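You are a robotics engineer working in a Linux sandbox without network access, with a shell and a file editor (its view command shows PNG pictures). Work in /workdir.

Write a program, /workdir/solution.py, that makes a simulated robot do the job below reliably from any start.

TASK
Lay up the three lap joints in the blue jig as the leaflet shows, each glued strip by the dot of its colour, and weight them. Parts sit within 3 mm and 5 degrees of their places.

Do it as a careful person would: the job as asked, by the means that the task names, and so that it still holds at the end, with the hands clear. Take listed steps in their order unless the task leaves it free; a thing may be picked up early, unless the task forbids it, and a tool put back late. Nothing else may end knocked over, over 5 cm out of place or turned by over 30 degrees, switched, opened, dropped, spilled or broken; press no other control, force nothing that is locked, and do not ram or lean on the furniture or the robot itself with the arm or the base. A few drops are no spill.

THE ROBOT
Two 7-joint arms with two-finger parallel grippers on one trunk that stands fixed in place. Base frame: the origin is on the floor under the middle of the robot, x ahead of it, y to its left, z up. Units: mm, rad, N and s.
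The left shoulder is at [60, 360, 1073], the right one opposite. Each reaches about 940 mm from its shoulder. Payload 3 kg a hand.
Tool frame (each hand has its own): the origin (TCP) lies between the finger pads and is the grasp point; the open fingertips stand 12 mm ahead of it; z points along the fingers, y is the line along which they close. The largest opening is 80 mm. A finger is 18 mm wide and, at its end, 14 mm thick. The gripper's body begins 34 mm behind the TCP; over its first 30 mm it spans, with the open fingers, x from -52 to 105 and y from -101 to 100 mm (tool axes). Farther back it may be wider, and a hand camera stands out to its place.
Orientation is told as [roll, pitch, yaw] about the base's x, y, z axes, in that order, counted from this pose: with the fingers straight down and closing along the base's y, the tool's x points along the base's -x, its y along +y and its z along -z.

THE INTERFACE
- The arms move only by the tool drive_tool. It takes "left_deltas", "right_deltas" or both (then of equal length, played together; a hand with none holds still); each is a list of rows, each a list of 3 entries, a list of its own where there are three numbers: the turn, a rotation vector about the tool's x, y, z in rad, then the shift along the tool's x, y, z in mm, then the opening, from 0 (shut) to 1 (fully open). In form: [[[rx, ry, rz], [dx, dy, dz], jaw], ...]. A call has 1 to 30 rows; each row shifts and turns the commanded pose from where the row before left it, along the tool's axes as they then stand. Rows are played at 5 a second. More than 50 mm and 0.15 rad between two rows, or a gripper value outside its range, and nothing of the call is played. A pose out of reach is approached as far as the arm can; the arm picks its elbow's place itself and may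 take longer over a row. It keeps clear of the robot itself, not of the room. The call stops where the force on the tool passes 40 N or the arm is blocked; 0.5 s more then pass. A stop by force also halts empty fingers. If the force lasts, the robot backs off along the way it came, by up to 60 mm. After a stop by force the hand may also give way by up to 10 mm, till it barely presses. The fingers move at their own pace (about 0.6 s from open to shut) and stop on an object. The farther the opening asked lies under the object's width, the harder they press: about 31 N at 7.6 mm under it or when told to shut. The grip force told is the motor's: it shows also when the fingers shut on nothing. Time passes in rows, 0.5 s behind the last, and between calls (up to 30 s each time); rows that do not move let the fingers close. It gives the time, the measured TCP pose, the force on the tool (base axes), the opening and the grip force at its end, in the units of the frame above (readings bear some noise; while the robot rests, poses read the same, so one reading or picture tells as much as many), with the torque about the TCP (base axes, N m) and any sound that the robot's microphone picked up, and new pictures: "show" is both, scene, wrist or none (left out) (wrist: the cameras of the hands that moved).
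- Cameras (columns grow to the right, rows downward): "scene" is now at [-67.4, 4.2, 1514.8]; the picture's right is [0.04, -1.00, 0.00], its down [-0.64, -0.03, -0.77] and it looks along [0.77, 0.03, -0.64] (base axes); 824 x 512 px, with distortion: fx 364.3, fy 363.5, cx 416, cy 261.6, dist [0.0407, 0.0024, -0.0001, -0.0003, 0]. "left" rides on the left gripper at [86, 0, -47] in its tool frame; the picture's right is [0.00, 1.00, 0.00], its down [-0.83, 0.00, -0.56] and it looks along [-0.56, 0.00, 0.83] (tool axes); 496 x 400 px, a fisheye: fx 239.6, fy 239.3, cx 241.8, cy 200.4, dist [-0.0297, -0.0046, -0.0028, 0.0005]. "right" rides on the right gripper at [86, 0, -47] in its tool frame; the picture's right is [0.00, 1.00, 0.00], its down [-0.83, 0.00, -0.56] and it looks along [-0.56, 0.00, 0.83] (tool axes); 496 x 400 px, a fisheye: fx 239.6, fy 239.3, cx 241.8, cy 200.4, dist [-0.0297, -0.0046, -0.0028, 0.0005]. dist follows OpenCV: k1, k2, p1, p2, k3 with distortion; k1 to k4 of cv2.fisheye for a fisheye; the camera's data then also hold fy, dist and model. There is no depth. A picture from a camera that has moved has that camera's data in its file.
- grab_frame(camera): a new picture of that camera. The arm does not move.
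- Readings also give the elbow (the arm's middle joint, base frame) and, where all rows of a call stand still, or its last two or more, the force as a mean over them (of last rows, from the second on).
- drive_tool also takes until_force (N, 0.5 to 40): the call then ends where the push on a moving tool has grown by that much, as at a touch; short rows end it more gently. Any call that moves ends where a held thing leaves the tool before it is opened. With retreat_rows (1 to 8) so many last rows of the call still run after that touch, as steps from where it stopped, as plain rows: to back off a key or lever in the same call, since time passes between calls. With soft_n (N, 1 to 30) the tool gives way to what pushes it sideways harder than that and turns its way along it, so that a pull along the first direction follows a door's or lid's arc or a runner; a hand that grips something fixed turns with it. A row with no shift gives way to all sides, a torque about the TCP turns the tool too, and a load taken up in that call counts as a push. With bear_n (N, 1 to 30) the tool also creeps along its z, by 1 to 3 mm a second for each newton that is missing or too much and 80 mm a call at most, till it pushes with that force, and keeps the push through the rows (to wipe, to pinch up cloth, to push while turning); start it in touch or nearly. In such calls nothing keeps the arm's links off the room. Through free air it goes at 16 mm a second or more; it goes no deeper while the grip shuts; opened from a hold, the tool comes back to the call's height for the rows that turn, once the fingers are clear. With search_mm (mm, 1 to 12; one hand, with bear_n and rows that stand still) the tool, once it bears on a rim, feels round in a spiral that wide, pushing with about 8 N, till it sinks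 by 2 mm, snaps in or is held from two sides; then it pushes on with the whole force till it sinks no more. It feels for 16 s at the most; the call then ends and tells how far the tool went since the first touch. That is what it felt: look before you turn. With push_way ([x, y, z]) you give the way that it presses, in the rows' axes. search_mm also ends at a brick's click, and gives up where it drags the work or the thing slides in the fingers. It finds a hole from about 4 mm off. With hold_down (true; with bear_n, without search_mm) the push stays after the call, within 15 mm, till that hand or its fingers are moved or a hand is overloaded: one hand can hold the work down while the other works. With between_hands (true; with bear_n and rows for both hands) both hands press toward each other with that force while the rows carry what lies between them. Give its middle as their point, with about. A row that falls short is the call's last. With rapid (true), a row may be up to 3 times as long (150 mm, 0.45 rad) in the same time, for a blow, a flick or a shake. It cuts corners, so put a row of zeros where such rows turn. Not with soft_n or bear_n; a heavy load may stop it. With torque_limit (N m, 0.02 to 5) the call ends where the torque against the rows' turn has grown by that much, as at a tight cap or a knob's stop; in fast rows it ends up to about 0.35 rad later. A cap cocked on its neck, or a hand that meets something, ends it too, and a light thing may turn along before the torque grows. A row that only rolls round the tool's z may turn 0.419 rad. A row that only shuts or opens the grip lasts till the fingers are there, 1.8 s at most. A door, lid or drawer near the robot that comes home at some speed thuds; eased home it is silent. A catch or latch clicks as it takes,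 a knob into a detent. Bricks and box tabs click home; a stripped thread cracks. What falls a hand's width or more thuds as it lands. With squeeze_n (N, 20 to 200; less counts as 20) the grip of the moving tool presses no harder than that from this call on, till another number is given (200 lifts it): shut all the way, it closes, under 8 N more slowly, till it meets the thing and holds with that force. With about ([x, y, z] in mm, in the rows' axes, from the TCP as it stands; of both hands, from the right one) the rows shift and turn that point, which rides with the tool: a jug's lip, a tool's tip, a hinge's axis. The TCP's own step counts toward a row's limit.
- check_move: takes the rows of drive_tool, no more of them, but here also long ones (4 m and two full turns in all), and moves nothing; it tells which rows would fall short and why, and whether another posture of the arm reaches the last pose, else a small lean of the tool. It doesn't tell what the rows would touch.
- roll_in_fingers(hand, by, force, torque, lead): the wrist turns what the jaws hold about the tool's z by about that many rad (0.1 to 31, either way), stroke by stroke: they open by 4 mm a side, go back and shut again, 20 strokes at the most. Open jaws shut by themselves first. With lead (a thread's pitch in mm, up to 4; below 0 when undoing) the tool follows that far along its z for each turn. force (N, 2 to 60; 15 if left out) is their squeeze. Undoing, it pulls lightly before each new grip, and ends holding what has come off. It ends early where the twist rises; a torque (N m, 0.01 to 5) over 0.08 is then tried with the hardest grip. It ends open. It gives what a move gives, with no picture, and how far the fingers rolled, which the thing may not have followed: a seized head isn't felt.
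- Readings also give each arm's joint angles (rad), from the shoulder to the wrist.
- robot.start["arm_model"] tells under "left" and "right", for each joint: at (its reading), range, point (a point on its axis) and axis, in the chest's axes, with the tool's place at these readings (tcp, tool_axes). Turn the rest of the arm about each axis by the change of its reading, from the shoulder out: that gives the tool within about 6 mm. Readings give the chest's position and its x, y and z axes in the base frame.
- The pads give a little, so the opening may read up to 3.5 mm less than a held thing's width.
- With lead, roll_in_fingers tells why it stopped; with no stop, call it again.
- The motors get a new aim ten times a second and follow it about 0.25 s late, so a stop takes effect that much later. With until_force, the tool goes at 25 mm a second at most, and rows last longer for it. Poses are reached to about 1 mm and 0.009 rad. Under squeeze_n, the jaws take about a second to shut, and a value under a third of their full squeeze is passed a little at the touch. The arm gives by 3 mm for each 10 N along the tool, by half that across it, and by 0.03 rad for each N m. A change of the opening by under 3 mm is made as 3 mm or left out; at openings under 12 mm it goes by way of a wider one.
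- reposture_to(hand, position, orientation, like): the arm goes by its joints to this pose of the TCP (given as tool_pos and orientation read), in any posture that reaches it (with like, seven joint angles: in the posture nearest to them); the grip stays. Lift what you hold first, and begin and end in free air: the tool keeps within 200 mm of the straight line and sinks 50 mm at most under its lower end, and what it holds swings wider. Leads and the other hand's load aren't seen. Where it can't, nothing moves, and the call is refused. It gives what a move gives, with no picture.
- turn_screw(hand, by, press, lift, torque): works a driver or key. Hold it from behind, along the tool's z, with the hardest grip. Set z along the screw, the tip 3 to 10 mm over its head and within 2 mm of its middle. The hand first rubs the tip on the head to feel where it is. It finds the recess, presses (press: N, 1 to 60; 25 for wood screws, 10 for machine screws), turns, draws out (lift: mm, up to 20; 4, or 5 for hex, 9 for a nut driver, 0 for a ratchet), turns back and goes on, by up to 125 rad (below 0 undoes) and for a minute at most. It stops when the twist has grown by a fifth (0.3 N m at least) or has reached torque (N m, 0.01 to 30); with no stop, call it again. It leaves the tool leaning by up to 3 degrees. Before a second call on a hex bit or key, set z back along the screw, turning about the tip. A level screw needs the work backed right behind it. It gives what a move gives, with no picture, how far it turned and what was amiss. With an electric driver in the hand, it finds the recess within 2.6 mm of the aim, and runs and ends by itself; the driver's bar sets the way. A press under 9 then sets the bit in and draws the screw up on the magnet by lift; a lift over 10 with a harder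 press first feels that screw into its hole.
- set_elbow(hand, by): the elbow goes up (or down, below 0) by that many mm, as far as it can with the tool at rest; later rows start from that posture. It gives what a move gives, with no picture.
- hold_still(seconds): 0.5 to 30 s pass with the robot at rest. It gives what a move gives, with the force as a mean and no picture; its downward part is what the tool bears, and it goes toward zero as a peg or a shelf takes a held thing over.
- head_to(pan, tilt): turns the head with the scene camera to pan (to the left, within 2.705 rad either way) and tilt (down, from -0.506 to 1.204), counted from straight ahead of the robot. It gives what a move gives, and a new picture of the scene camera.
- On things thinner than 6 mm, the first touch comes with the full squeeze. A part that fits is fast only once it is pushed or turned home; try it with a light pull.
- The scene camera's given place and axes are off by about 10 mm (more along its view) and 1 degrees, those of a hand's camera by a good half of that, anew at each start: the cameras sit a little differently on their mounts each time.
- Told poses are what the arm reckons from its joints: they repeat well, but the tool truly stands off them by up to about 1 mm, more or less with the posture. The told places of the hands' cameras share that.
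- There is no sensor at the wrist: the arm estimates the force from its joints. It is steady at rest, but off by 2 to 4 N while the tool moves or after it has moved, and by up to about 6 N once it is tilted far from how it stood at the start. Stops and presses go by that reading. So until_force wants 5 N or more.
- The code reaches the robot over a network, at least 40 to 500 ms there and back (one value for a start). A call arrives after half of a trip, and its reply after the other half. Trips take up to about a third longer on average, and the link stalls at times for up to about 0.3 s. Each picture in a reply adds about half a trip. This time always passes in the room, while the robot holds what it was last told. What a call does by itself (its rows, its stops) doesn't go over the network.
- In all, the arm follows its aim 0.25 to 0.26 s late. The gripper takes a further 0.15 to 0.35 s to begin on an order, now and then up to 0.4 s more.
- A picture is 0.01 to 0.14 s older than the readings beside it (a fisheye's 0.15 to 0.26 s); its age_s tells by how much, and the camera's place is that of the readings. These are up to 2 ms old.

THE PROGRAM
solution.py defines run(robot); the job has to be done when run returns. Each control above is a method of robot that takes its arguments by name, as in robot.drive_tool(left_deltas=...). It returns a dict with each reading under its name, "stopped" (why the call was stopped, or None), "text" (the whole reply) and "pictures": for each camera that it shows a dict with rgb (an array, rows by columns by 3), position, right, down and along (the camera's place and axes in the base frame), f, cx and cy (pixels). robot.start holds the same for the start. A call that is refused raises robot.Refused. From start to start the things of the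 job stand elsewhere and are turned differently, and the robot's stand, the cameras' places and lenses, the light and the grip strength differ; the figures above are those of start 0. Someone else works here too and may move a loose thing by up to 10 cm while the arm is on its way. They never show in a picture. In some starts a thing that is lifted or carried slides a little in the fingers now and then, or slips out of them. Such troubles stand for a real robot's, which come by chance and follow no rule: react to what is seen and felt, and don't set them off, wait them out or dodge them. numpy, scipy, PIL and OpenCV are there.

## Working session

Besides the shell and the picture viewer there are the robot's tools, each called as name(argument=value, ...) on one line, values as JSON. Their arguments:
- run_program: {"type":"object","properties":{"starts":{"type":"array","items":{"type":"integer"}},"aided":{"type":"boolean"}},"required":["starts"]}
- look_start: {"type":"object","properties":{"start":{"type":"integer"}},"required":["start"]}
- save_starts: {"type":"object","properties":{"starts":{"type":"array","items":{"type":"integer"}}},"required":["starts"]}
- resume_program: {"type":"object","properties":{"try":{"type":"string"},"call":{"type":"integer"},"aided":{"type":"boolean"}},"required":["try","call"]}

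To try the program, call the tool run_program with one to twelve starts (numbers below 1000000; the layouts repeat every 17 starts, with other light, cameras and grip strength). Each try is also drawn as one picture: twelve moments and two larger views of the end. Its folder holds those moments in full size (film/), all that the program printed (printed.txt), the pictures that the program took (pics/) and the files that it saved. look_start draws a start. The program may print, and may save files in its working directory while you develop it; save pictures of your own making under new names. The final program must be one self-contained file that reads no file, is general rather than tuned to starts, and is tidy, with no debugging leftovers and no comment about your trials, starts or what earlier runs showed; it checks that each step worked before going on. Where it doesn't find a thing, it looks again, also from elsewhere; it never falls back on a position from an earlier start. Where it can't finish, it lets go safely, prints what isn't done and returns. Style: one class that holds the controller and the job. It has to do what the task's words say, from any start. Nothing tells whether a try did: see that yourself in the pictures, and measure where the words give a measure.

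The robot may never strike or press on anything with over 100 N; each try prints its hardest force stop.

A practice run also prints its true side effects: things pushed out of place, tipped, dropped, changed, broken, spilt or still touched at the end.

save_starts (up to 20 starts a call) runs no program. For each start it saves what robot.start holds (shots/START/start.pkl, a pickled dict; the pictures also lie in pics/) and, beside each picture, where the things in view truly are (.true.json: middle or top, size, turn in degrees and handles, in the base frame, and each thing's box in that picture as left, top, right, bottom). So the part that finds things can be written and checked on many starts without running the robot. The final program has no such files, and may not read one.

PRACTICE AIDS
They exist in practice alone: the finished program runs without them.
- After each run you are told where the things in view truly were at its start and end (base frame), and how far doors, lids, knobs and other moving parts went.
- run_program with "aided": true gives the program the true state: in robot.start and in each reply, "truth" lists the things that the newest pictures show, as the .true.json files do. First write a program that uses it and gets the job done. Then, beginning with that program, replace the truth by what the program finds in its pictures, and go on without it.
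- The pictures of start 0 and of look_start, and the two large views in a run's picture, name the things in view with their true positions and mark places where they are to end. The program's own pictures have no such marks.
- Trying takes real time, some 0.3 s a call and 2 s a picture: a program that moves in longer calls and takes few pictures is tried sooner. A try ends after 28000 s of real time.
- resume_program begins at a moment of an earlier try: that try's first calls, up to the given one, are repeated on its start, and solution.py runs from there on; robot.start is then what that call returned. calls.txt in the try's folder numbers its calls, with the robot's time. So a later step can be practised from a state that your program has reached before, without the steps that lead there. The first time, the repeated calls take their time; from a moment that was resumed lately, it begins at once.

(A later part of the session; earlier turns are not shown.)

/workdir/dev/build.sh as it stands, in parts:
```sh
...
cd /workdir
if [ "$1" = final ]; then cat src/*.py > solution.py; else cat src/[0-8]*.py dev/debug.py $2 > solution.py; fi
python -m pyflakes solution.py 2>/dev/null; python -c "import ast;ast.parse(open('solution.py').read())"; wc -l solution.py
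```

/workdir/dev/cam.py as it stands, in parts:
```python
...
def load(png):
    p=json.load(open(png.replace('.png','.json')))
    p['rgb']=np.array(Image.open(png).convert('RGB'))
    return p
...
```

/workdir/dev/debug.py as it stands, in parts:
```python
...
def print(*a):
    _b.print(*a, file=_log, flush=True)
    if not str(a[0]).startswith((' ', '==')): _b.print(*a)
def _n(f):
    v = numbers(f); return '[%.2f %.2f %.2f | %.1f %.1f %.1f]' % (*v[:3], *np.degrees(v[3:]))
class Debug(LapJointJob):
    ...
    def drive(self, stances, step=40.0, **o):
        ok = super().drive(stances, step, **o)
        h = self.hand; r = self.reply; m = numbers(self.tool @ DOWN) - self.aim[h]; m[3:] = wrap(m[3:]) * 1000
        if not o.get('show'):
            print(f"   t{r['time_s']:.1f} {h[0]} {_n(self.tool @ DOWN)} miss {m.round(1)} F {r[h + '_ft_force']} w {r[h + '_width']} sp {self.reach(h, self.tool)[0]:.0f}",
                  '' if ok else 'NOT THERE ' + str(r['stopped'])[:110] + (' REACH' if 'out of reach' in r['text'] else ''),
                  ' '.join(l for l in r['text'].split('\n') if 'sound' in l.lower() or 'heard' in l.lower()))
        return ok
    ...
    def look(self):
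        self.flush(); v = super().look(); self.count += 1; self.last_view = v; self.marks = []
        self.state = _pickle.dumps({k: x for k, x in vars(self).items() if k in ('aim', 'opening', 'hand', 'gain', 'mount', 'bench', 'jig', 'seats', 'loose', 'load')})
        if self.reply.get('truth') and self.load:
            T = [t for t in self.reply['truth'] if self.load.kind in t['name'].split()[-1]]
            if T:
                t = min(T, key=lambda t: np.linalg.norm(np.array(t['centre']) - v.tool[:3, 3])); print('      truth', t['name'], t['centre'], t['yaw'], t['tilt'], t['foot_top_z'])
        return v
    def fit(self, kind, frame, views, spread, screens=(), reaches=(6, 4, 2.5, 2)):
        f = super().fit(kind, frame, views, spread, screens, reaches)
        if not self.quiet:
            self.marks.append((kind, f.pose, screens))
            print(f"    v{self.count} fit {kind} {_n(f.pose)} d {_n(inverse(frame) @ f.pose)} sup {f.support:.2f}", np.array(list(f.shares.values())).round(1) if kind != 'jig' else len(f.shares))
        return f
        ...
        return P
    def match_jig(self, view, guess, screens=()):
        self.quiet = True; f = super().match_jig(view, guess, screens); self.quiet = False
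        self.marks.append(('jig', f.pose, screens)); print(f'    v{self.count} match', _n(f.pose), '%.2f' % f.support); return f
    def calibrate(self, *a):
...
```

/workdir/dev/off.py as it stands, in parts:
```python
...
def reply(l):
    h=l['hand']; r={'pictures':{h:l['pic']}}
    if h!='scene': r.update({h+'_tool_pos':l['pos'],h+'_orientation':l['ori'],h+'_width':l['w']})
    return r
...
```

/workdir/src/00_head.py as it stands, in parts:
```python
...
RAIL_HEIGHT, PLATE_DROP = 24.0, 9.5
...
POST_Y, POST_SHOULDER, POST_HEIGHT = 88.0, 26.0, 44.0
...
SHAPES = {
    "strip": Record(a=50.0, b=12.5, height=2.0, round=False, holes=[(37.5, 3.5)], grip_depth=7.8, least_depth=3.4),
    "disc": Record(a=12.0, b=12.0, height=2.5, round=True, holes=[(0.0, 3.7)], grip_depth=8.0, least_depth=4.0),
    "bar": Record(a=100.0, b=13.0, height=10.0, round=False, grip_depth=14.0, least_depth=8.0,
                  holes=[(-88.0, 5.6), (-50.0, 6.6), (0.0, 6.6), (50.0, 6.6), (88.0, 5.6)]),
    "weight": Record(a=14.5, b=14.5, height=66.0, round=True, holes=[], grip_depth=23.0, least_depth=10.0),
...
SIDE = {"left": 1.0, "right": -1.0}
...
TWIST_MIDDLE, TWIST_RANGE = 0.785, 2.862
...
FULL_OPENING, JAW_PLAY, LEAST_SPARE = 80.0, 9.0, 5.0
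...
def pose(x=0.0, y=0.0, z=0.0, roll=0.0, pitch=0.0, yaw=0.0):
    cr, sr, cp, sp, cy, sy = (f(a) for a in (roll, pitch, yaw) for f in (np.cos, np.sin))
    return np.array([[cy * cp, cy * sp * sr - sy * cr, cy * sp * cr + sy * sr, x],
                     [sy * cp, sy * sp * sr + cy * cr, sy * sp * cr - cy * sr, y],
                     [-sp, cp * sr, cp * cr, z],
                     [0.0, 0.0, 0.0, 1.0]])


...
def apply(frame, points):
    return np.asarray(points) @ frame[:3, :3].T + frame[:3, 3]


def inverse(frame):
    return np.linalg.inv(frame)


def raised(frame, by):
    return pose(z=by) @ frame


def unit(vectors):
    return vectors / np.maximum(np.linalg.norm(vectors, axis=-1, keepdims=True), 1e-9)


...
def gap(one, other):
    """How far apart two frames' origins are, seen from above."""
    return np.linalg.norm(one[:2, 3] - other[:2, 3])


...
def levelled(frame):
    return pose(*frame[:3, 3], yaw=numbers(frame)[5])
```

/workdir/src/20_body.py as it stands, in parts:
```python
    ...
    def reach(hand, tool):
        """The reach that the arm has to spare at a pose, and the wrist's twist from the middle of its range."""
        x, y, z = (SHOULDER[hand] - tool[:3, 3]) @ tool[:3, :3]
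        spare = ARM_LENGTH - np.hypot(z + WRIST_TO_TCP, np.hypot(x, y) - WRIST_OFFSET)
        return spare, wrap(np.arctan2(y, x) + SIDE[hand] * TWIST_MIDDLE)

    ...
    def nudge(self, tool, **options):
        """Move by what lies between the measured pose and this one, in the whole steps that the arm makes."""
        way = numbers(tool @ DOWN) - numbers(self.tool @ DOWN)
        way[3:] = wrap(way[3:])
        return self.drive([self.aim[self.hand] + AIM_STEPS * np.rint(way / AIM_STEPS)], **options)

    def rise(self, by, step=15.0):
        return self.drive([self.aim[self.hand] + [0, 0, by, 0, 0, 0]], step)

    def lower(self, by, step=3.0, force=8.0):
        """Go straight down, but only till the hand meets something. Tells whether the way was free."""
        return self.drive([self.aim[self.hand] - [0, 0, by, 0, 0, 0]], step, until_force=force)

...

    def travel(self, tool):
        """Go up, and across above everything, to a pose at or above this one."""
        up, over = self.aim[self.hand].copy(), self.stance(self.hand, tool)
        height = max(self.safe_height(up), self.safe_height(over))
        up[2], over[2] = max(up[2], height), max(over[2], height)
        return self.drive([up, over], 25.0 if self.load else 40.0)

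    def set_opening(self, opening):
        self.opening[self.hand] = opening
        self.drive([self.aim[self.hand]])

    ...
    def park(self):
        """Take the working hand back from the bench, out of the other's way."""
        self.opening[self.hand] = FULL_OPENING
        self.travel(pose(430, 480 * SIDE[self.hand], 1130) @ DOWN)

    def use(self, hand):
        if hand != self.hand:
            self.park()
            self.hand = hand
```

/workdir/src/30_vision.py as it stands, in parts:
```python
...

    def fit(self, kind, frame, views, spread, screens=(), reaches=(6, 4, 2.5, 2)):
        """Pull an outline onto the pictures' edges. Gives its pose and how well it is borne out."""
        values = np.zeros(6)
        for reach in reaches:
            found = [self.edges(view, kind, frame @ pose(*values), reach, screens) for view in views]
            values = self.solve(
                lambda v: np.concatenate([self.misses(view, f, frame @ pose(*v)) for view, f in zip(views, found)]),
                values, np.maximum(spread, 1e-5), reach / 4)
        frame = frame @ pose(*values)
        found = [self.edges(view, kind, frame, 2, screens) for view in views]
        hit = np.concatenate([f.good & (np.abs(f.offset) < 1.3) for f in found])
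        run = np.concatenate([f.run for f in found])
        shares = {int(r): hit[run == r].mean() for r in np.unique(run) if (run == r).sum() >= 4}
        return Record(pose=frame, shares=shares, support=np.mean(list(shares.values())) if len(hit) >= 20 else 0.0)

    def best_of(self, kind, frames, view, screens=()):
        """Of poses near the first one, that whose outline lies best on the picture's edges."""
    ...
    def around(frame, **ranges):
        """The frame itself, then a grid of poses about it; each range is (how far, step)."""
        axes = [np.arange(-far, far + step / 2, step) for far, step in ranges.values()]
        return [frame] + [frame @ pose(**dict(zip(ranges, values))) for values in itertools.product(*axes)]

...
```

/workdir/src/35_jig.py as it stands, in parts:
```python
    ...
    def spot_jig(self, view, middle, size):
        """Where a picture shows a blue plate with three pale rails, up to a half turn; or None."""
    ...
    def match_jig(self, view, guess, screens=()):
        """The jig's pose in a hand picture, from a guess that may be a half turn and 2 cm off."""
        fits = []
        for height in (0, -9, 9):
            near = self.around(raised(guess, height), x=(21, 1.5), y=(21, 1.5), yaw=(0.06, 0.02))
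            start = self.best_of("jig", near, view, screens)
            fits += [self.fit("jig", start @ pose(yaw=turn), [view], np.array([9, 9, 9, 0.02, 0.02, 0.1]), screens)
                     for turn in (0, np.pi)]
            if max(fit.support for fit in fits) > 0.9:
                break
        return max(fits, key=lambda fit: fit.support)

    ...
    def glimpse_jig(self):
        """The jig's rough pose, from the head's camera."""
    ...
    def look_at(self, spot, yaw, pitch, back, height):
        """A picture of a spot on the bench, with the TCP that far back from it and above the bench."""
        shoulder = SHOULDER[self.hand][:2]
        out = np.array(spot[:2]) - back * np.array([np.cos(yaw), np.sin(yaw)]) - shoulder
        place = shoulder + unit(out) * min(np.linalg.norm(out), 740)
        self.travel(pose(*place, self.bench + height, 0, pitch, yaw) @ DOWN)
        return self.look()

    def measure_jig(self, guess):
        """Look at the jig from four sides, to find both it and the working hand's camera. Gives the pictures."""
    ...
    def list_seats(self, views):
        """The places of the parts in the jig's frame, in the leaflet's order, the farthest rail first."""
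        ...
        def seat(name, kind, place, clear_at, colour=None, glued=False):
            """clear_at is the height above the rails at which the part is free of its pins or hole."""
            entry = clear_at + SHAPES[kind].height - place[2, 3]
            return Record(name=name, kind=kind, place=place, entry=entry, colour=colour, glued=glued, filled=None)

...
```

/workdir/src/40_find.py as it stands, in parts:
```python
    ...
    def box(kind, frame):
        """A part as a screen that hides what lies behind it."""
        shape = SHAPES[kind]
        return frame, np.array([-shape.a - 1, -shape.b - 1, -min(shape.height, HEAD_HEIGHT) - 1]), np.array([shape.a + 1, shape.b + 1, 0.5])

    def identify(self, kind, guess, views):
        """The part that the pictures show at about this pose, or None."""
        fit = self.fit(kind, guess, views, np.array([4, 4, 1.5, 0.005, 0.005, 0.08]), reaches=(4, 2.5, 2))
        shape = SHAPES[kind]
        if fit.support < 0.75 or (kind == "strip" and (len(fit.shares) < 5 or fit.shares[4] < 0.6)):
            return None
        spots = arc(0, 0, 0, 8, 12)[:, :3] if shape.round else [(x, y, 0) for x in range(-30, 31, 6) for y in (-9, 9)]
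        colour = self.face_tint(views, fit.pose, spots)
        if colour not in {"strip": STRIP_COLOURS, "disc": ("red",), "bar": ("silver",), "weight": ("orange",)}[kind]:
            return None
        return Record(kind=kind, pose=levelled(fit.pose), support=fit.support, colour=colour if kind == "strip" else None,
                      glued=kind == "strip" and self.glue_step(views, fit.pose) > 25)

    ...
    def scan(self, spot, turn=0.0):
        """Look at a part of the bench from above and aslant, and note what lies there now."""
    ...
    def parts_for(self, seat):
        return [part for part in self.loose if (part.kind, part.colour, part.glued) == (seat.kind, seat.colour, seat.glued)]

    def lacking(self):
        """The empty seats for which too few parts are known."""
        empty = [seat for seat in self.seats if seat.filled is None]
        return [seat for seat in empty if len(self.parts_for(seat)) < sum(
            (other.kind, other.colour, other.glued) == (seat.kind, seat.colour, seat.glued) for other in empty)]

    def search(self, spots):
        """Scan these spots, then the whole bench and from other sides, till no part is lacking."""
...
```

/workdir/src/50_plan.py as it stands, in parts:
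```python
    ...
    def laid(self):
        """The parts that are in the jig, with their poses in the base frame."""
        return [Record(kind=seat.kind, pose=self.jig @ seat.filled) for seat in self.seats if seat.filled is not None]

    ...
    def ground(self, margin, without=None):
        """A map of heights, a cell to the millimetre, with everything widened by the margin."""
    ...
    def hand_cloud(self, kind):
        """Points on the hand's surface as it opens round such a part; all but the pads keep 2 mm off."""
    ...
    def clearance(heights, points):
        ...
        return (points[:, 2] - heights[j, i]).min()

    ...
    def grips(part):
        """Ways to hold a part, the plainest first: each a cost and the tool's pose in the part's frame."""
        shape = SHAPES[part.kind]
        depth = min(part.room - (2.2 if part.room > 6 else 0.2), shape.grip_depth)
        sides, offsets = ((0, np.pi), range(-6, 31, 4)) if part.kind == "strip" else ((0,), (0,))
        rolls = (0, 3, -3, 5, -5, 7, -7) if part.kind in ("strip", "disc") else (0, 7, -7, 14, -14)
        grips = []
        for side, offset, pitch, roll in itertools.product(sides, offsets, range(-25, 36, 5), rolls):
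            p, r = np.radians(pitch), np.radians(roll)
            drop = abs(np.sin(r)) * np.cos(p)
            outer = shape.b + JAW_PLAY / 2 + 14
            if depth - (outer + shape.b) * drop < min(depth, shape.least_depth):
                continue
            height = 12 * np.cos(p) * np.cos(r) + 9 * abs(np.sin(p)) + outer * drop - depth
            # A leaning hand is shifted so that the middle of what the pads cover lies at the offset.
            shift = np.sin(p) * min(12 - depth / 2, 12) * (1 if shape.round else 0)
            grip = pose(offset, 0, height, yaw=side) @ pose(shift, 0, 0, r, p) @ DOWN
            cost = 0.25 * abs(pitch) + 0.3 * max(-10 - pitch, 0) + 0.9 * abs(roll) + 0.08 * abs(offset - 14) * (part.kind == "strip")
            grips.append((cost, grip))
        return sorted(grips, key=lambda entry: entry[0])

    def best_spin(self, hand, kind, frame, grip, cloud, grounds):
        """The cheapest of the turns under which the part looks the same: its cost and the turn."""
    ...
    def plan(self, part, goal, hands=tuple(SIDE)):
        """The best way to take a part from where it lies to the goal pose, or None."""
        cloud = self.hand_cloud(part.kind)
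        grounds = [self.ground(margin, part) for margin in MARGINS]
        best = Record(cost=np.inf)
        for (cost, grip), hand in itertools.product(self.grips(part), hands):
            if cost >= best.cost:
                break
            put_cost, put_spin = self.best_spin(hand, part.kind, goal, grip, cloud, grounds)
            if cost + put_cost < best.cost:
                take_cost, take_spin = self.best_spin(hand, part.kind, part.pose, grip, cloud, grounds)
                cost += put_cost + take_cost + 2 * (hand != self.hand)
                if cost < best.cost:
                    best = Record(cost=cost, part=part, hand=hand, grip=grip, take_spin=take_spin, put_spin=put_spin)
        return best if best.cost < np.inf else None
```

```bash
cd /workdir && cat > src/60_job.py <<'EOF'
    # ------------------------------------------------------------------ taking a part

    def refind(self, part, views):
        """Correct a loose part's pose from closer pictures. Tells whether it is still where it was."""
        start = self.best_of(part.kind, self.around(part.pose, x=(3, 1), y=(3, 1)), views[-1])
        fit = self.fit(part.kind, start, views, (3, 3, 0.8, 0.004, 0.004, 0.05))
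        if fit.support < 0.65 or gap(fit.pose, part.pose) > 6:
            return False
        part.pose = levelled(fit.pose)
        return True

    def holding(self):
        return abs(self.reply[self.hand + "_width"] + 1 - 2 * SHAPES[self.load.kind].b) < 3.5

    def take(self, plan):
        """Pick a part up as planned. Tells whether the fingers have closed on it."""
        part = plan.part
        self.use(plan.hand)

        def grasp():
            return part.pose @ pose(yaw=plan.take_spin) @ plan.grip

        if not self.travel(raised(grasp(), 45), 2 * SHAPES[part.kind].b + JAW_PLAY):
            return False
        views = [self.look()]
        if not (self.refind(part, views) and self.nudge(raised(grasp(), 22), step=10, until_force=10)
                and self.refind(part, views + [self.look()])):
            return False
        self.nudge(raised(grasp(), 11), step=6, until_force=8)
        if not self.nudge(grasp(), step=2, until_force=8):
            if self.tool[2, 3] - grasp()[2, 3] > 3:
                return False
            self.rise(1)
        self.set_opening(0.0)
        # The fingers centre the part between them and square it, but do not move it along their pads.
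        held = inverse(plan.grip)
        held[[0, 2], 3] = apply(inverse(self.tool), part.pose[:3, 3])[[0, 2]]
        self.load = Record(kind=part.kind, gripped=held, held=held, source=self.tool @ held)
        if not self.holding():
            self.let_go()
            return False
        self.loose = [other for other in self.loose if other is not part]
        self.rise(40, step=6)
        return True

    def let_go(self):
        """Open the fingers just enough, and draw them up."""
        self.set_opening(2 * SHAPES[self.load.kind].b + JAW_PLAY)
        self.load = None
        self.rise(40, step=8)

    def see_load(self, view):
        """Measure how the part lies in the fingers, where it may have slid. Tells whether it was seen there."""
        if not self.holding():
            return False
        kind = "held weight" if self.load.kind == "weight" else self.load.kind
        expected = view.tool @ self.load.gripped
        spread = (0.3, 0.4, 0.4, 0.006, 0.008, 0.001) if kind == "disc" else (1, 0.6, 0.6, 0.015, 0.025, 0.015)
        fit = self.fit(kind, expected, [view], spread)
        if fit.support < 0.85:
            slides = self.around(expected, x=(16, 1), z=(12, 1), pitch=(0.4, 0.04))
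            slid = self.fit(kind, self.best_of(kind, slides, view), [view], (2, 0.6, 2, 0.015, 0.06, 0.015))
            if slid.support > max(fit.support + 0.12, 0.6):
                fit, self.load.gripped = slid, inverse(view.tool) @ slid.pose
        self.load.held = inverse(view.tool) @ fit.pose
        return fit.support > 0.5

    def put_back(self):
        """Set the part in the hand down where it was taken from."""
        self.travel(raised(self.load.source, 40) @ inverse(self.load.held))
        self.nudge(raised(self.load.source, 38) @ inverse(self.load.held), step=10, until_force=8)
        self.lower(self.heights(self.load.source).min() + 10)
        self.let_go()

    # ------------------------------------------------------------------ placing a part

    def screens(self, view, but=None):
        """What may hide the jig in a picture: the posts, the parts that are laid and the one in the hand."""
        post = np.array([-5.0, -5.0, -PLATE_DROP]), np.array([5.0, 5.0, POST_SHOULDER - 1])
        screens = [(self.jig @ pose(0, y), *post) for y in (POST_Y, -POST_Y)]
        screens += [self.box(part.kind, part.pose) for part in self.laid() if part.kind != but]
        if self.load:
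            screens.append(self.box(self.load.kind, view.tool @ self.load.held))
        return screens

    def see_jig(self, view):
        """Correct the jig's pose from a close picture. Tells whether it was seen."""
        fit = self.fit("close jig", self.jig, [view], (1.5, 1.5, 0.7, 0.004, 0.004, 0.008), self.screens(view))
        if fit.support > 0.62:
            self.jig = levelled(fit.pose)
        return fit.support > 0.62

    def seek_jig(self):
        """Look for the jig from higher up, as it is not where it was."""
        known = self.jig
        for yaw, back in ((0, 40), (0.6, 0), (-0.6, 80)):
            view = self.look_at(known[:3, 3], yaw, 0, back, 190)
            spotted = self.spot_jig(view, known[:2, 3], 640)
            self.jig = known if spotted is None else spotted @ pose(yaw=np.pi * (spotted[:3, 0] @ known[:3, 0] < 0))
            near = self.around(self.jig, x=(15, 1.5), y=(15, 1.5), yaw=(0.08, 0.02))
            self.jig = self.best_of("jig", near, view, self.screens(view))
            if self.see_jig(view):
                return
        raise RuntimeError("the jig was not found again")

    def seat_pose(self, seat, view):
        """Where the part belongs: by the jig, but for a weight by its hole in the bar."""
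        goal = self.jig @ seat.place
        if seat.kind == "weight":
            bar = next(part.pose for part in self.laid() if part.kind == "bar")
            fit = self.fit("bar", bar, [view], (0.6, 0.6, 0.4, 0.004, 0.004, 0.006), self.screens(view, but="bar"))
            if fit.support > 0.6:
                holes = apply(fit.pose, [(x, 0, 0) for x, _ in SHAPES["bar"].holes])
                goal[:2, 3] = min(holes[:, :2], key=lambda hole: np.linalg.norm(hole - goal[:2, 3]))
        return goal

    @staticmethod
    def offsets(kind, frame, goal):
        """How far a part's underside lies from where it would at the goal: at its middle, or near both ends."""
        shape = SHAPES[kind]
        points = [(x, 0, -shape.height) for x in ((0,) if shape.round else (12 - shape.a, shape.a - 12))]
        return apply(frame, points) - apply(goal, points)

    def heights(self, goal):
        return self.offsets(self.load.kind, self.tool @ self.load.held, goal)[:, 2]

    def misfit(self, kind, frame, goal):
        return np.linalg.norm(self.offsets(kind, frame, goal)[:, :2], axis=1).max()

    def workable(self, goal):
        """Whether the hand can bring the part to the goal, as it holds it now."""
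        tool = goal @ inverse(self.load.held)
        spare, twist = self.reach(self.hand, tool)
        return (spare > LEAST_SPARE - 5 and abs(twist) < TWIST_RANGE + 0.02
                and self.clearance(self.ground(0.3), apply(tool, self.hand_cloud(self.load.kind))) > -3)

    def approach(self, seat, spin):
        return self.travel(raised(self.jig @ seat.place @ pose(yaw=spin), seat.entry + 15) @ inverse(self.load.held))

    def align(self, seat, spin, shift):
        """Bring the part just above its pins, by what the hand's camera shows. Gives its goal pose, or None."""
        near = False
        for turn in range(8):
            view = self.look()
            if not self.see_load(view):
                return None
            if not self.see_jig(view):
                self.seek_jig()
                self.approach(seat, spin)
                continue
            goal, now = self.seat_pose(seat, view) @ pose(yaw=spin), view.tool @ self.load.held
            if not self.workable(goal):
                return None
            goal[:2, 3] += shift * unit(view.tool[:2, 0])
            above = self.heights(goal) - seat.entry
            if above.max() < 6 and self.misfit(seat.kind, now, goal) < 0.7 + 0.1 * turn:
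                return goal
            height = seat.entry + (7 if above.max() > 15 else 3)
            self.nudge(raised(goal, height) @ inverse(self.load.held), step=8, until_force=10)
        return None

    def sink(self, seat, goal):
        """Lower the part for as long as it slides down its pins. Tells whether it got home."""
        heights = self.heights(goal)
        while True:
            self.lower(heights.min() + 2.5, step=1.5, force=9 if seat.kind in ("bar", "weight") else 7)
            if not self.see_load(self.look()):
                return False
            before, heights = heights, self.heights(goal)
            if heights.min() < 2 and heights.max() < seat.entry - 3:
                return True
            if heights.max() > min(seat.entry, before.max()) - 1:
                return False

    def put(self, seat, spin):
        """Carry the part to its seat and lower it home. Tells whether it was let go there."""
        if not (self.holding() and self.approach(seat, spin)):
            return False
        # The camera judges least well along its view, so a part that meets a pin is tried nearer and farther.
        for shift in (0, 1.5, -1.5, 3, -3, 0):
            goal = self.align(seat, spin, shift)
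            if goal is None:
                return False
            if self.sink(seat, goal):
                self.let_go()
                return True
            self.rise(max(seat.entry + 4 - self.heights(goal).min(), 3), step=4)
        return False

    def inspect(self, seat, spin):
        """Look whether the part that was let go lies in its seat, if need be from other sides too."""
        for yaw in (None, 0.0, 0.9, -0.9):
            view = self.look() if yaw is None else self.look_at((self.jig @ seat.place)[:3, 3], yaw, 0, 10, 130)
            if not self.see_jig(view):
                self.seek_jig()
                continue
            goal = self.jig @ seat.place @ pose(yaw=spin)
            lean = 0.005 if seat.kind == "weight" else 0.02
            fit = self.fit(seat.kind, goal, [view], (2, 2, 1.5, lean, lean, 0.03))
            if fit.support > 0.6 and np.linalg.norm(self.offsets(seat.kind, fit.pose, goal), axis=1).max() < 3:
                seat.filled = True
                break
        return seat.filled

    # ------------------------------------------------------------------ the job

    def prepare(self):
        """Clear the view, measure the jig with both hands' cameras, read its dots and find the parts."""
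        for self.hand in SIDE:
            self.park()
        self.jig = self.glimpse_jig()
        views = []
        for hand in ("right", "left"):
            self.use(hand)
            views += self.measure_jig(self.jig)
            self.scan(self.jig[:2, 3] + (0, 290 * SIDE[hand]))
        self.seats = self.list_seats(views)
        if not self.seats:
            raise RuntimeError("the colours of the jig's dots could not be read")

    def lay(self, seat):
        """Get a part into this seat, looking again and starting over where a step fails."""
        spots = []
        for _ in range(7):
            self.search(spots)
            plans = [self.plan(part, self.jig @ seat.place) for part in self.parts_for(seat)]
            if not any(plans):
                raise RuntimeError(f"no part for the {seat.name} is in sight and in reach")
            plan = min(filter(None, plans), key=lambda plan: plan.cost)
            spots = [plan.part.pose[:2, 3]]
            if not self.take(plan):
                self.scan(spots[0])
            elif self.put(seat, plan.put_spin):
                if self.inspect(seat, plan.put_spin):
                    return
                spots = [self.jig[:2, 3]]
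            elif self.holding():
                self.put_back()
            else:
                spots.insert(0, self.tool[:2, 3])
                self.load = None
        raise RuntimeError(f"the {seat.name} could not be laid")

    def run(self):
        try:
            self.prepare()
            for seat in self.seats:
                self.lay(seat)
            print("The three lap joints are laid up and weighted.")
        except (RuntimeError, self.robot.Refused) as trouble:
            print(f"Stopped: {trouble}.")
            print("Not done:", ", ".join(seat.name for seat in self.seats if not seat.filled) or "everything")
        if self.load and self.holding():
            self.put_back()
        self.park()
EOF
python - <<'EOF'
def sub(path, old, new, n=1):
    s=open(path).read(); assert s.count(old)==n,(path,old,s.count(old)); open(path,'w').write(s.replace(old,new))
B='src/20_body.py'; V='src/30_vision.py'; J='src/35_jig.py'; F='src/40_find.py'; P='src/50_plan.py'; W='src/60_job.py'
sub(W,"        near = False\n","")
sub(B,'''    def travel(self, tool):
        """Go up, and across above everything, to a pose at or above this one."""
''','''    def travel(self, tool, opening=FULL_OPENING):
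        """Go up, and across above everything, to a pose at or above this one. Empty fingers open on the way."""
''')
sub(B,'''        return self.drive([up, over], 25.0 if self.load else 40.0)
''','''        if not self.load and opening != self.opening[self.hand]:
            self.drive([up])
            self.opening[self.hand] = opening
        return self.drive([up, over], 25.0 if self.load else 40.0)
''')
sub(B,'''        self.opening[self.hand] = FULL_OPENING
        self.travel(pose(430''','''        self.travel(pose(430''')
sub(F,'''        self.opening[self.hand] = FULL_OPENING
''','')
sub(V,'screens=(), reaches=(6, 4, 2.5, 2)):','screens=(), reaches=(4, 2.5, 2)):')
sub(J,'''np.array([9, 9, 9, 0.02, 0.02, 0.1]), screens)''','''(9, 9, 9, 0.02, 0.02, 0.1), (), (6, 4, 2.5, 2))''')
sub(J,'def match_jig(self, view, guess, screens=()):','def match_jig(self, view, guess):')
sub(J,'start = self.best_of("jig", near, view, screens)','start = self.best_of("jig", near, view)')
sub(J,'glued=glued, filled=None)','glued=glued, filled=False)')
sub(F,'np.array([4, 4, 1.5, 0.005, 0.005, 0.08]), reaches=(4, 2.5, 2))','(4, 4, 1.5, 0.005, 0.005, 0.08))')
sub(F,'if seat.filled is None]','if not seat.filled]')
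sub(P,'pose=self.jig @ seat.filled) for seat in self.seats if seat.filled is not None]','pose=self.jig @ seat.place) for seat in self.seats if seat.filled]')
sub(P,'''            cost = 0.25 * abs(pitch) + 0.3 * max(-10 - pitch, 0) + 0.9 * abs(roll) + 0.08 * abs(offset - 14) * (part.kind == "strip")
''','''            cost = 0.25 * abs(pitch) + 0.3 * max(-10 - pitch, 0) + 0.9 * abs(roll)
            if part.kind == "strip":
                # A strip is best held near its hole, and with the camera over that end.
                cost += 0.08 * abs(offset - 14) + 2.5 * (side == 0)
''')
sub(P,'2 * (hand != self.hand)','(hand != self.hand)')
D='dev/debug.py'
sub(D,'screens=(), reaches=(6, 4, 2.5, 2)):','screens=(), reaches=(4, 2.5, 2)):')
sub(D,"if kind != 'jig' else","if 'jig' not in kind else")
sub(D,'''    def match_jig(self, view, guess, screens=()):
        self.quiet = True; f = super().match_jig(view, guess, screens); self.quiet = False
        self.marks.append(('jig', f.pose, screens));''','''    def sink(self, seat, goal):
        r = super().sink(seat, goal); print(f'      sunk {r} {self.heights(goal).min():.1f} {self.heights(goal).max():.1f}'); return r
    def workable(self, goal):
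        r = super().workable(goal)
        if not r: print('   !!unworkable')
        return r
    def see_load(self, view):
        g = self.load.gripped; r = super().see_load(view)
        if g is not self.load.gripped: print(f'   !!slid v{self.count}', _n(inverse(g) @ self.load.gripped))
        if not r: print(f'   !!load not seen v{self.count} holding', self.holding())
        return r
    def put_back(self):
        print('   !!put back'); return super().put_back()
    def seek_jig(self):
        print('   !!seek jig'); return super().seek_jig()
    def inspect(self, seat, spin):
        r = super().inspect(seat, spin); k, f, _ = self.marks[-1]
        if k == seat.kind: print('      lies', np.linalg.norm(self.offsets(k, f, self.jig @ seat.place @ pose(yaw=spin)), axis=1).max().round(1))
        if not r: print('   !!inspect failed')
        return r
    def match_jig(self, view, guess):
        self.quiet = True; f = super().match_jig(view, guess); self.quiet = False
        self.marks.append(('jig', f.pose, ()));''')
EOF
cat > dev/brief.py <<'EOF'
import sys,re,glob,os
verbose='-v' in sys.argv
runs=[r for a in sys.argv[1:] if a!='-v' for r in sorted(glob.glob(f'/workdir/runs/{a}*'),key=lambda r:int(r.split('start')[1]))]
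for run in runs:
    L=open(f'{run}/log.txt').read().split('\n')
    lines=['']; odd=[False]
    def add(t,o=False): lines[-1]+=t; odd[-1]|=o
    for i,l in enumerate(L):
        if l.startswith('== LAY'): lines.append(l[7:].replace('of the ','').replace('on the ','').replace(' joint','')+':'); odd.append(False)
        elif l.startswith('  TAKE') and 'FAILED' not in l:
            m=re.search(r'TAKE (\w)\w+ cost (\S+) grip \[(\S+) \S+ \S+ \| (\S+) (\S+) (\S+)\]',l); add(f' {m[1]} c{m[2]} o{float(m[3]):.0f} r{float(m[4]):.0f} p{float(m[5]):.0f} y{float(m[6]):.0f} |')
        elif 'FAILED' in l: add(' TAKEFAIL',True)
        elif 'misfit' in l: add(' '+l.split()[1][:-1])
        elif 'NOT THERE' in l:
            touch='force on the tool changed' in l
            add(' stop' if touch else ' STOP('+l.split('NOT THERE')[1][:120]+')',not touch)
        elif 'fit ' in l and 'sup' in l and float(re.search(r'sup (\S+)',l)[1])<0.68:
            add(' <%s %s %s>'%(l.split()[0],l.split()[2],re.search(r'sup (\S+)',l)[1]),float(re.search(r'sup (\S+)',l)[1])<0.62)
        elif l.startswith('  detect'): add(' SCAN',len(lines)>1)
        elif l.startswith('  calibrated'): add(' cal'+re.search(r'res (\S+)',l)[1])
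        elif l.strip().startswith('!!'): add(' '+l.strip(),True)
        elif l.strip().startswith('sunk'): add(' '+l.strip().replace('True ','').replace('False','NOT'),'False' in l)
        elif l.strip().startswith('lies'): add(' '+l.strip(),float(l.split()[1])>2.2)
        elif l and not l.startswith(' '): lines.append(l); odd.append(not l.startswith('The three'))
        if 'ound' in l and 'heard' in l: add(' SOUND',True)
    print('##',os.path.basename(run),lines[0])
    for t,o in zip(lines[1:],odd[1:]):
        if o or verbose: print('  ',t)
EOF
dev/build.sh
```

```text
1182 solution.py
```

run_program(starts=[20,21,22,27])

```text
start 20: the program ran to its end; ended at 617 s after 309 calls; force stops 0; side effects: none; picture: runs/012_start20/film.png
truly, at the start (base frame, mm): bonding jig middle [710.0, -150.0, 864.0], turned -90.0 degrees; glued aluminium strip middle [764.0, 78.0, 847.0], turned -94.0 degrees; spacer disc middle [739.0, -409.0, 847.0], turned -102.0 degrees; plain aluminium strip middle [772.0, 198.0, 847.0], turned -94.0 degrees; plunger weight middle [804.0, -423.0, 873.0], turned -102.0 degrees; glued copper strip middle [656.0, 205.0, 847.0], turned -94.0 degrees; spacer disc middle [727.0, -463.0, 847.0], turned -102.0 degrees; plain copper strip middle [706.0, 82.0, 847.0], turned -94.0 degrees; plunger weight middle [792.0, -477.0, 873.0], turned -102.0 degrees; glued laminate strip middle [714.0, 202.0, 847.0], turned -94.0 degrees; spacer disc middle [716.0, -517.0, 847.0], turned -102.0 degrees; plain laminate strip middle [648.0, 86.0, 847.0], turned -94.0 degrees; plunger weight middle [780.0, -531.0, 873.0], turned -102.0 degrees; guide bar middle [669.0, -450.0, 851.0], turned -102.0 degrees; parts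 board middle [704.0, 142.0, 838.0], turned -94.0 degrees; parts board middle [724.0, -462.0, 853.0], turned -102.0 degrees
truly, at the end (base frame, mm): bonding jig middle [710.0, -150.0, 864.0], turned -90.0 degrees; glued aluminium strip middle [660.0, -106.0, 855.0], turned -90.0 degrees; plain aluminium strip middle [660.0, -193.0, 858.0], turned -90.0 degrees; plunger weight middle [659.0, -151.0, 892.0], turned -102.0 degrees; glued copper strip middle [710.0, -106.0, 855.0], turned -91.0 degrees; plain copper strip middle [710.0, -194.0, 858.0], turned -90.0 degrees; plunger weight middle [759.0, -151.0, 892.0], turned -78.0 degrees; glued laminate strip middle [760.0, -106.0, 855.0], turned -90.0 degrees; plain laminate strip middle [760.0, -194.0, 858.0], turned -90.0 degrees; plunger weight middle [709.0, -151.0, 892.0], turned -90.0 degrees; guide bar middle [710.0, -151.0, 885.0], turned 180.0 degrees; parts board middle [724.0, -462.0, 853.0], turned -102.0 degrees; small dumbbell middle [675.0, -749.0, 875.0], turned -90.0 degrees
truly, parts that move: second island drawer slides from 0 (shut) to 360 (open) mm: 0 at the start, 0 to 0 on the way, 0 at the end
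The three lap joints are laid up and weighted.

start 21: the program ran to its end; ended at 611 s after 296 calls; force stops 0; side effects: none; picture: runs/012_start21/film.png
truly, at the start (base frame, mm): bonding jig middle [760.0, -100.0, 864.0], turned -90.0 degrees; glued aluminium strip middle [786.0, 119.0, 847.0], turned -88.0 degrees; spacer disc middle [765.0, -310.0, 847.0], turned -90.0 degrees; plain aluminium strip middle [782.0, 239.0, 847.0], turned -88.0 degrees; plunger weight middle [831.0, -310.0, 873.0], turned -90.0 degrees; glued copper strip middle [667.0, 235.0, 847.0], turned -88.0 degrees; spacer disc middle [764.0, -365.0, 847.0], turned -90.0 degrees; plain copper strip middle [728.0, 117.0, 847.0], turned -88.0 degrees; plunger weight middle [830.0, -365.0, 873.0], turned -90.0 degrees; glued laminate strip middle [724.0, 237.0, 847.0], turned -88.0 degrees; spacer disc middle [764.0, -420.0, 847.0], turned -90.0 degrees; plain laminate strip middle [670.0, 115.0, 847.0], turned -88.0 degrees; plunger weight middle [830.0, -420.0, 873.0], turned -90.0 degrees; guide bar middle [704.0, -365.0, 851.0], turned -90.0 degrees; parts board middle [720.0, 177.0, 838.0], turned -88.0 degrees; parts board middle [760.0, -365.0, 853.0], turned -90.0 degrees
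truly, at the end (base frame, mm): bonding jig middle [760.0, -100.0, 864.0], turned -90.0 degrees; glued aluminium strip middle [710.0, -56.0, 855.0], turned -90.0 degrees; plain aluminium strip middle [711.0, -144.0, 858.0], turned -90.0 degrees; plunger weight middle [811.0, -100.0, 892.0], turned -102.0 degrees; glued copper strip middle [760.0, -56.0, 855.0], turned -90.0 degrees; plain copper strip middle [760.0, -144.0, 858.0], turned -90.0 degrees; plunger weight middle [710.0, -100.0, 892.0], turned -90.0 degrees; glued laminate strip middle [810.0, -57.0, 855.0], turned -90.0 degrees; plain laminate strip middle [810.0, -144.0, 858.0], turned -90.0 degrees; plunger weight middle [760.0, -99.0, 892.0], turned -90.0 degrees; guide bar middle [760.0, -99.0, 885.0], turned -180.0 degrees; small dumbbell middle [725.0, -699.0, 875.0], turned -90.0 degrees
truly, parts that move: second island drawer slides from 0 (shut) to 360 (open) mm: 0 at the start, 0 to 0 on the way, 0 at the end
The three lap joints are laid up and weighted.

start 22: the program ran to its end; ended at 533 s after 300 calls; force stops 0; side effects: none; picture: runs/012_start22/film.png
truly, at the start (base frame, mm): bonding jig middle [760.0, 50.0, 864.0], turned -90.0 degrees; glued aluminium strip middle [803.0, 268.0, 847.0], turned -87.0 degrees; spacer disc middle [763.0, -143.0, 847.0], turned -91.0 degrees; plain aluminium strip middle [796.0, 388.0, 847.0], turned -87.0 degrees; plunger weight middle [829.0, -145.0, 873.0], turned -91.0 degrees; glued copper strip middle [680.0, 381.0, 847.0], turned -87.0 degrees; spacer disc middle [762.0, -198.0, 847.0], turned -91.0 degrees; plain copper strip middle [745.0, 265.0, 847.0], turned -87.0 degrees; plunger weight middle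 [828.0, -200.0, 873.0], turned -91.0 degrees; glued laminate strip middle [738.0, 385.0, 847.0], turned -87.0 degrees; spacer disc middle [761.0, -253.0, 847.0], turned -91.0 degrees; plain laminate strip middle [687.0, 261.0, 847.0], turned -87.0 degrees; plunger weight middle [826.0, -255.0, 873.0], turned -91.0 degrees; guide bar middle [702.0, -197.0, 851.0], turned -91.0 degrees; parts board middle [758.0, -198.0, 853.0], turned -91.0 degrees
truly, at the end (base frame, mm): bonding jig middle [760.0, 50.0, 864.0], turned -90.0 degrees; glued aluminium strip middle [710.0, 94.0, 855.0], turned -90.0 degrees; spacer disc middle [810.0, -31.0, 855.0], turned 41.0 degrees; plain aluminium strip middle [710.0, 7.0, 858.0], turned -90.0 degrees; plunger weight middle [710.0, 49.0, 892.0], turned -61.0 degrees; glued copper strip middle [760.0, 94.0, 855.0], turned -90.0 degrees; plain copper strip middle [760.0, 7.0, 858.0], turned -90.0 degrees; plunger weight middle [761.0, 50.0, 892.0], turned -97.0 degrees; glued laminate strip middle [811.0, 94.0, 855.0], turned -90.0 degrees; plain laminate strip middle [810.0, 6.0, 858.0], turned -90.0 degrees; plunger weight middle [811.0, 50.0, 892.0], turned -146.0 degrees; guide bar middle [761.0, 50.0, 885.0], turned -180.0 degrees; small dumbbell middle [725.0, -549.0, 875.0], turned -90.0 degrees; small dumbbell middle [725.0, -603.0, 875.0], turned -90.0 degrees; small dumbbell middle [725.0, -657.0, 875.0], turned -90.0 degrees
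truly, parts that move: second island drawer slides from 0 (shut) to 360 (open) mm: 0 at the start, 0 to 0 on the way, 0 at the end
The three lap joints are laid up and weighted.

start 27: the program ran to its end; ended at 304 s after 100 calls; force stops 0; side effects: none; picture: runs/012_start27/film.png
truly, at the start (base frame, mm): bonding jig middle [760.0, 50.0, 864.0], turned -90.0 degrees; glued aluminium strip middle [820.0, 298.0, 847.0], turned -94.0 degrees; spacer disc middle [746.0, -182.0, 847.0], turned -69.0 degrees; plain aluminium strip middle [828.0, 417.0, 847.0], turned -94.0 degrees; plunger weight middle [808.0, -158.0, 873.0], turned -69.0 degrees; glued copper strip middle [713.0, 426.0, 847.0], turned -94.0 degrees; spacer disc middle [766.0, -233.0, 847.0], turned -69.0 degrees; plain copper strip middle [762.0, 302.0, 847.0], turned -94.0 degrees; plunger weight middle [827.0, -210.0, 873.0], turned -69.0 degrees; glued laminate strip middle [771.0, 422.0, 847.0], turned -94.0 degrees; spacer disc middle [785.0, -285.0, 847.0], turned -69.0 degrees; plain laminate strip middle [704.0, 306.0, 847.0], turned -94.0 degrees; plunger weight middle [847.0, -261.0, 873.0], turned -69.0 degrees; guide bar middle [710.0, -255.0, 851.0], turned -69.0 degrees; parts board middle [762.0, -235.0, 853.0], turned -69.0 degrees
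truly, at the end (base frame, mm): bonding jig middle [760.0, 50.0, 864.0], turned -90.0 degrees; glued aluminium strip middle [820.0, 298.0, 847.0], turned -94.0 degrees; spacer disc middle [746.0, -182.0, 847.0], turned -69.0 degrees; plain aluminium strip middle [828.0, 417.0, 847.0], turned -94.0 degrees; plunger weight middle [808.0, -158.0, 873.0], turned -69.0 degrees; glued copper strip middle [713.0, 426.0, 847.0], turned -94.0 degrees; spacer disc middle [766.0, -233.0, 847.0], turned -69.0 degrees; plain copper strip middle [762.0, 302.0, 847.0], turned -94.0 degrees; plunger weight middle [827.0, -210.0, 873.0], turned -69.0 degrees; glued laminate strip middle [792.0, 110.0, 856.0], turned -99.0 degrees; spacer disc middle [785.0, -285.0, 847.0], turned -69.0 degrees; plain laminate strip middle [704.0, 306.0, 847.0], turned -94.0 degrees; plunger weight middle [847.0, -261.0, 873.0], turned -69.0 degrees; guide bar middle [710.0, -255.0, 851.0], turned -69.0 degrees; small dumbbell middle [725.0, -549.0, 875.0], turned -90.0 degrees; small dumbbell middle [725.0, -603.0, 875.0], turned -90.0 degrees
truly, parts that move: second island drawer slides from 0 (shut) to 360 (open) mm: 0 at the start, 0 to 0 on the way, 0 at the end
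Stopped: no part for the glued green strip is in sight and in reach.
Not done: glued green strip, glued orange strip, glued silver strip, disc of the green joint, disc of the orange joint, disc of the silver joint, plain green strip, plain orange strip, plain silver strip, guide bar, weight on the green joint, weight on the orange joint, weight on the silver joint
```

```bash
cd /workdir && python dev/brief.py 012 -v
```

```text
## 012_start20  cal0.14 SCAN cal0.16 SCAN
   glued green strip: l c15.4 o18 r0 p-20 y180 | 0.7 sunk -0.4 -0.4 lies 1.3
   glued orange strip: l c4.1 o18 r0 p-5 y180 | <v22 strip 0.45> !!slid v22 [-6.69 -0.61 -2.64 | -0.2 -9.4 0.1] 0.5 !!slid v25 [-0.46 -0.37 1.33 | -0.2 1.8 -0.0] sunk 0.3 3.1 lies 1.3
   glued silver strip: l c2.4 o14 r0 p-0 y180 | 0.8 sunk -0.5 -0.4 lies 0.8
   disc green: r c5.2 o0 r0 p-0 y0 | 0.1 <v39 disc 0.32> <v39 disc 0.49> !!load not seen v39 holding True sunk NOT -0.9 -0.9 2.0 0.0 sunk -0.4 -0.4 lies 0.3
   disc orange: r c3.9 o-1 r0 p-5 y0 | 0.3 sunk -0.9 -0.9 lies 0.5
   disc silver: r c4.9 o-1 r0 p-10 y0 | 0.6 stop sunk 0.5 0.5 lies 0.5
   plain green strip: r c2.2 o14 r0 p-0 y180 | 0.1 sunk -0.2 1.7 lies 0.8
   plain orange strip: r c2.2 o14 r0 p-0 y180 | 0.3 <v70 strip 0.60> sunk -0.2 -0.0 <v71 strip 0.66> lies 1.5
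   plain silver strip: l c12.1 o-6 r0 p-10 y0 | 0.3 sunk -0.2 0.4 lies 0.4
   guide bar: r c1.5 o0 r0 p-0 y0 | STOP( stopped in row 7 (right hand): the held thing left the tool; the commanded pose is now the measured one ) SCAN r c0.5 o0 r0 p-0 y0 | <v86 bar 0.65> <v86 bar 0.61> <v87 bar 0.65> 0.7 <v88 bar 0.63> sunk 0.3 0.4 lies 0.9
   weight green: r c0.0 o0 r0 p-0 y0 | 0.5 sunk 0.5 0.5 lies 1.5
   weight orange: r c0.1 o0 r0 p-0 y0 | 0.5 <v102 held 0.60> <v102 held 0.59> sunk 0.1 0.1 lies 0.8
   weight silver: r c0.1 o0 r0 p-0 y0 | 0.4 stop <v109 held 0.58> <v109 held 0.55> sunk 1.1 1.1 lies 1.0
   The three lap joints are laid up and weighted.
## 012_start21  cal0.15 SCAN cal0.20 SCAN
   glued green strip: l c21.5 o30 r0 p35 y0 | 0.4 sunk -0.4 0.1 lies 0.8
   glued orange strip: l c6.5 o30 r0 p-10 y180 | 0.4 sunk -0.7 0.0 lies 1.1
   glued silver strip: l c2.2 o14 r0 p-0 y180 | 0.8 sunk -0.6 -0.5 lies 1.1
   disc green: r c3.2 o0 r0 p-0 y0 | 0.6 sunk 0.4 0.4 lies 0.4
   disc orange: r c4.6 o0 r0 p-0 y0 | 0.8 sunk 0.5 0.5 lies 1.1
   disc silver: r c6.8 o-1 r0 p-10 y0 | 0.5 sunk 0.8 0.8 lies 0.8
   plain green strip: r c2.3 o14 r0 p-0 y180 | 0.6 stop <v60 strip 0.64> sunk -0.5 0.5 lies 0.3
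   plain orange strip: r c8.3 o18 r0 p-10 y180 | 0.9 0.2 sunk -0.2 0.3 lies 1.6
   plain silver strip: l c14.5 o-6 r0 p-10 y0 | 0.3 sunk -0.3 0.4 lies 1.1
   guide bar: r c1.6 o0 r0 p-0 y0 | <v79 bar 0.57> <v79 bar 0.58> <v80 bar 0.63> 1.3 <v82 bar 0.65> 1.0 <v83 bar 0.63> 0.3 <v84 bar 0.52> <v84 bar 0.63> sunk -0.2 0.4 lies 1.0
   weight green: r c1.4 o-0 r0 p-5 y0 | 0.0 <v91 held 0.67> <v91 held 0.66> sunk 1.2 1.2 lies 0.9
   weight orange: r c0.1 o0 r0 p-0 y0 | 0.7 <v98 held 0.53> <v98 held 0.54> sunk 0.7 0.7 lies 1.0
   weight silver: r c0.1 o0 r0 p-0 y0 | 0.7 stop <v105 held 0.62> <v105 held 0.62> sunk 0.9 0.9 lies 1.0
   The three lap joints are laid up and weighted.
## 012_start22  cal0.14 SCAN cal0.15 SCAN
   glued green strip: l c4.9 o14 r0 p-10 y180 | 0.4 sunk -1.0 -0.4 lies 1.2
   glued orange strip: l c2.4 o14 r0 p-0 y180 | 0.4 sunk -1.2 -0.7 lies 1.8
   glued silver strip: l c2.3 o14 r0 p-0 y180 | 1.1 0.3 sunk -0.8 -0.5 lies 1.6
   disc green: r c14.8 o3 r0 p25 y0 | 0.5 sunk -0.7 -0.7 lies 0.3
   disc orange: r c4.2 o0 r0 p-0 y0 | 1.0 0.1 sunk -0.0 -0.0 lies 0.4
   disc silver: r c4.9 o-1 r0 p-10 y0 | 0.4 stop sunk 0.9 0.9 lies 1.2
   plain green strip: l c16.9 o14 r0 p30 y180 | 0.7 sunk -1.2 -0.9 lies 1.6
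   plain orange strip: l c6.4 o10 r0 p-5 y0 | 0.6 sunk -0.6 0.4 lies 1.3
   plain silver strip: l c4.8 o14 r0 p-0 y0 | 0.6 sunk -0.3 0.5 lies 1.2
   guide bar: r c4.4 o0 r0 p-10 y0 | <v81 bar 0.65> <v82 bar 0.58> 2.0 <v83 bar 0.61> 0.6 <v84 bar 0.64> <v84 bar 0.63> sunk -0.3 -0.2 lies 0.5
   weight green: r c10.4 o0 r0 p25 y0 | 0.2 sunk 0.5 0.5 lies 1.6
   weight orange: r c2.6 o-0 r0 p-10 y0 | 1.2 1.0 0.9 <v100 held 0.56> <v100 held 0.46> sunk 1.4 1.4 lies 1.4
   weight silver: r c2.3 o-0 r0 p-5 y0 | 0.2 sunk 1.1 1.1 lies 0.9
   The three lap joints are laid up and weighted.
## 012_start27  cal0.18 SCAN cal0.13 SCAN
   glued green strip: l c5.1 o26 r0 p-5 y180 | STOP( stopped in row 16 (left hand): the held thing left the tool; the commanded pose is now the measured one ) STOP( stopped in row 1 (left hand): the held thing left the tool; the commanded pose is now the measured one ) SCAN SCAN SCAN SCAN SCAN SCAN SCAN SCAN SCAN SCAN SCAN SCAN SCAN SCAN
   Stopped: no part for the glued green strip is in sight and in reach.
   Not done: glued green strip, glued orange strip, glued silver strip, disc of the green joint, disc of the orange joint, disc of the silver joint, plain green strip, plain orange strip, plain silver strip, guide bar, weight on the green joint, weight on the orange joint, weight on the silver joint
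```

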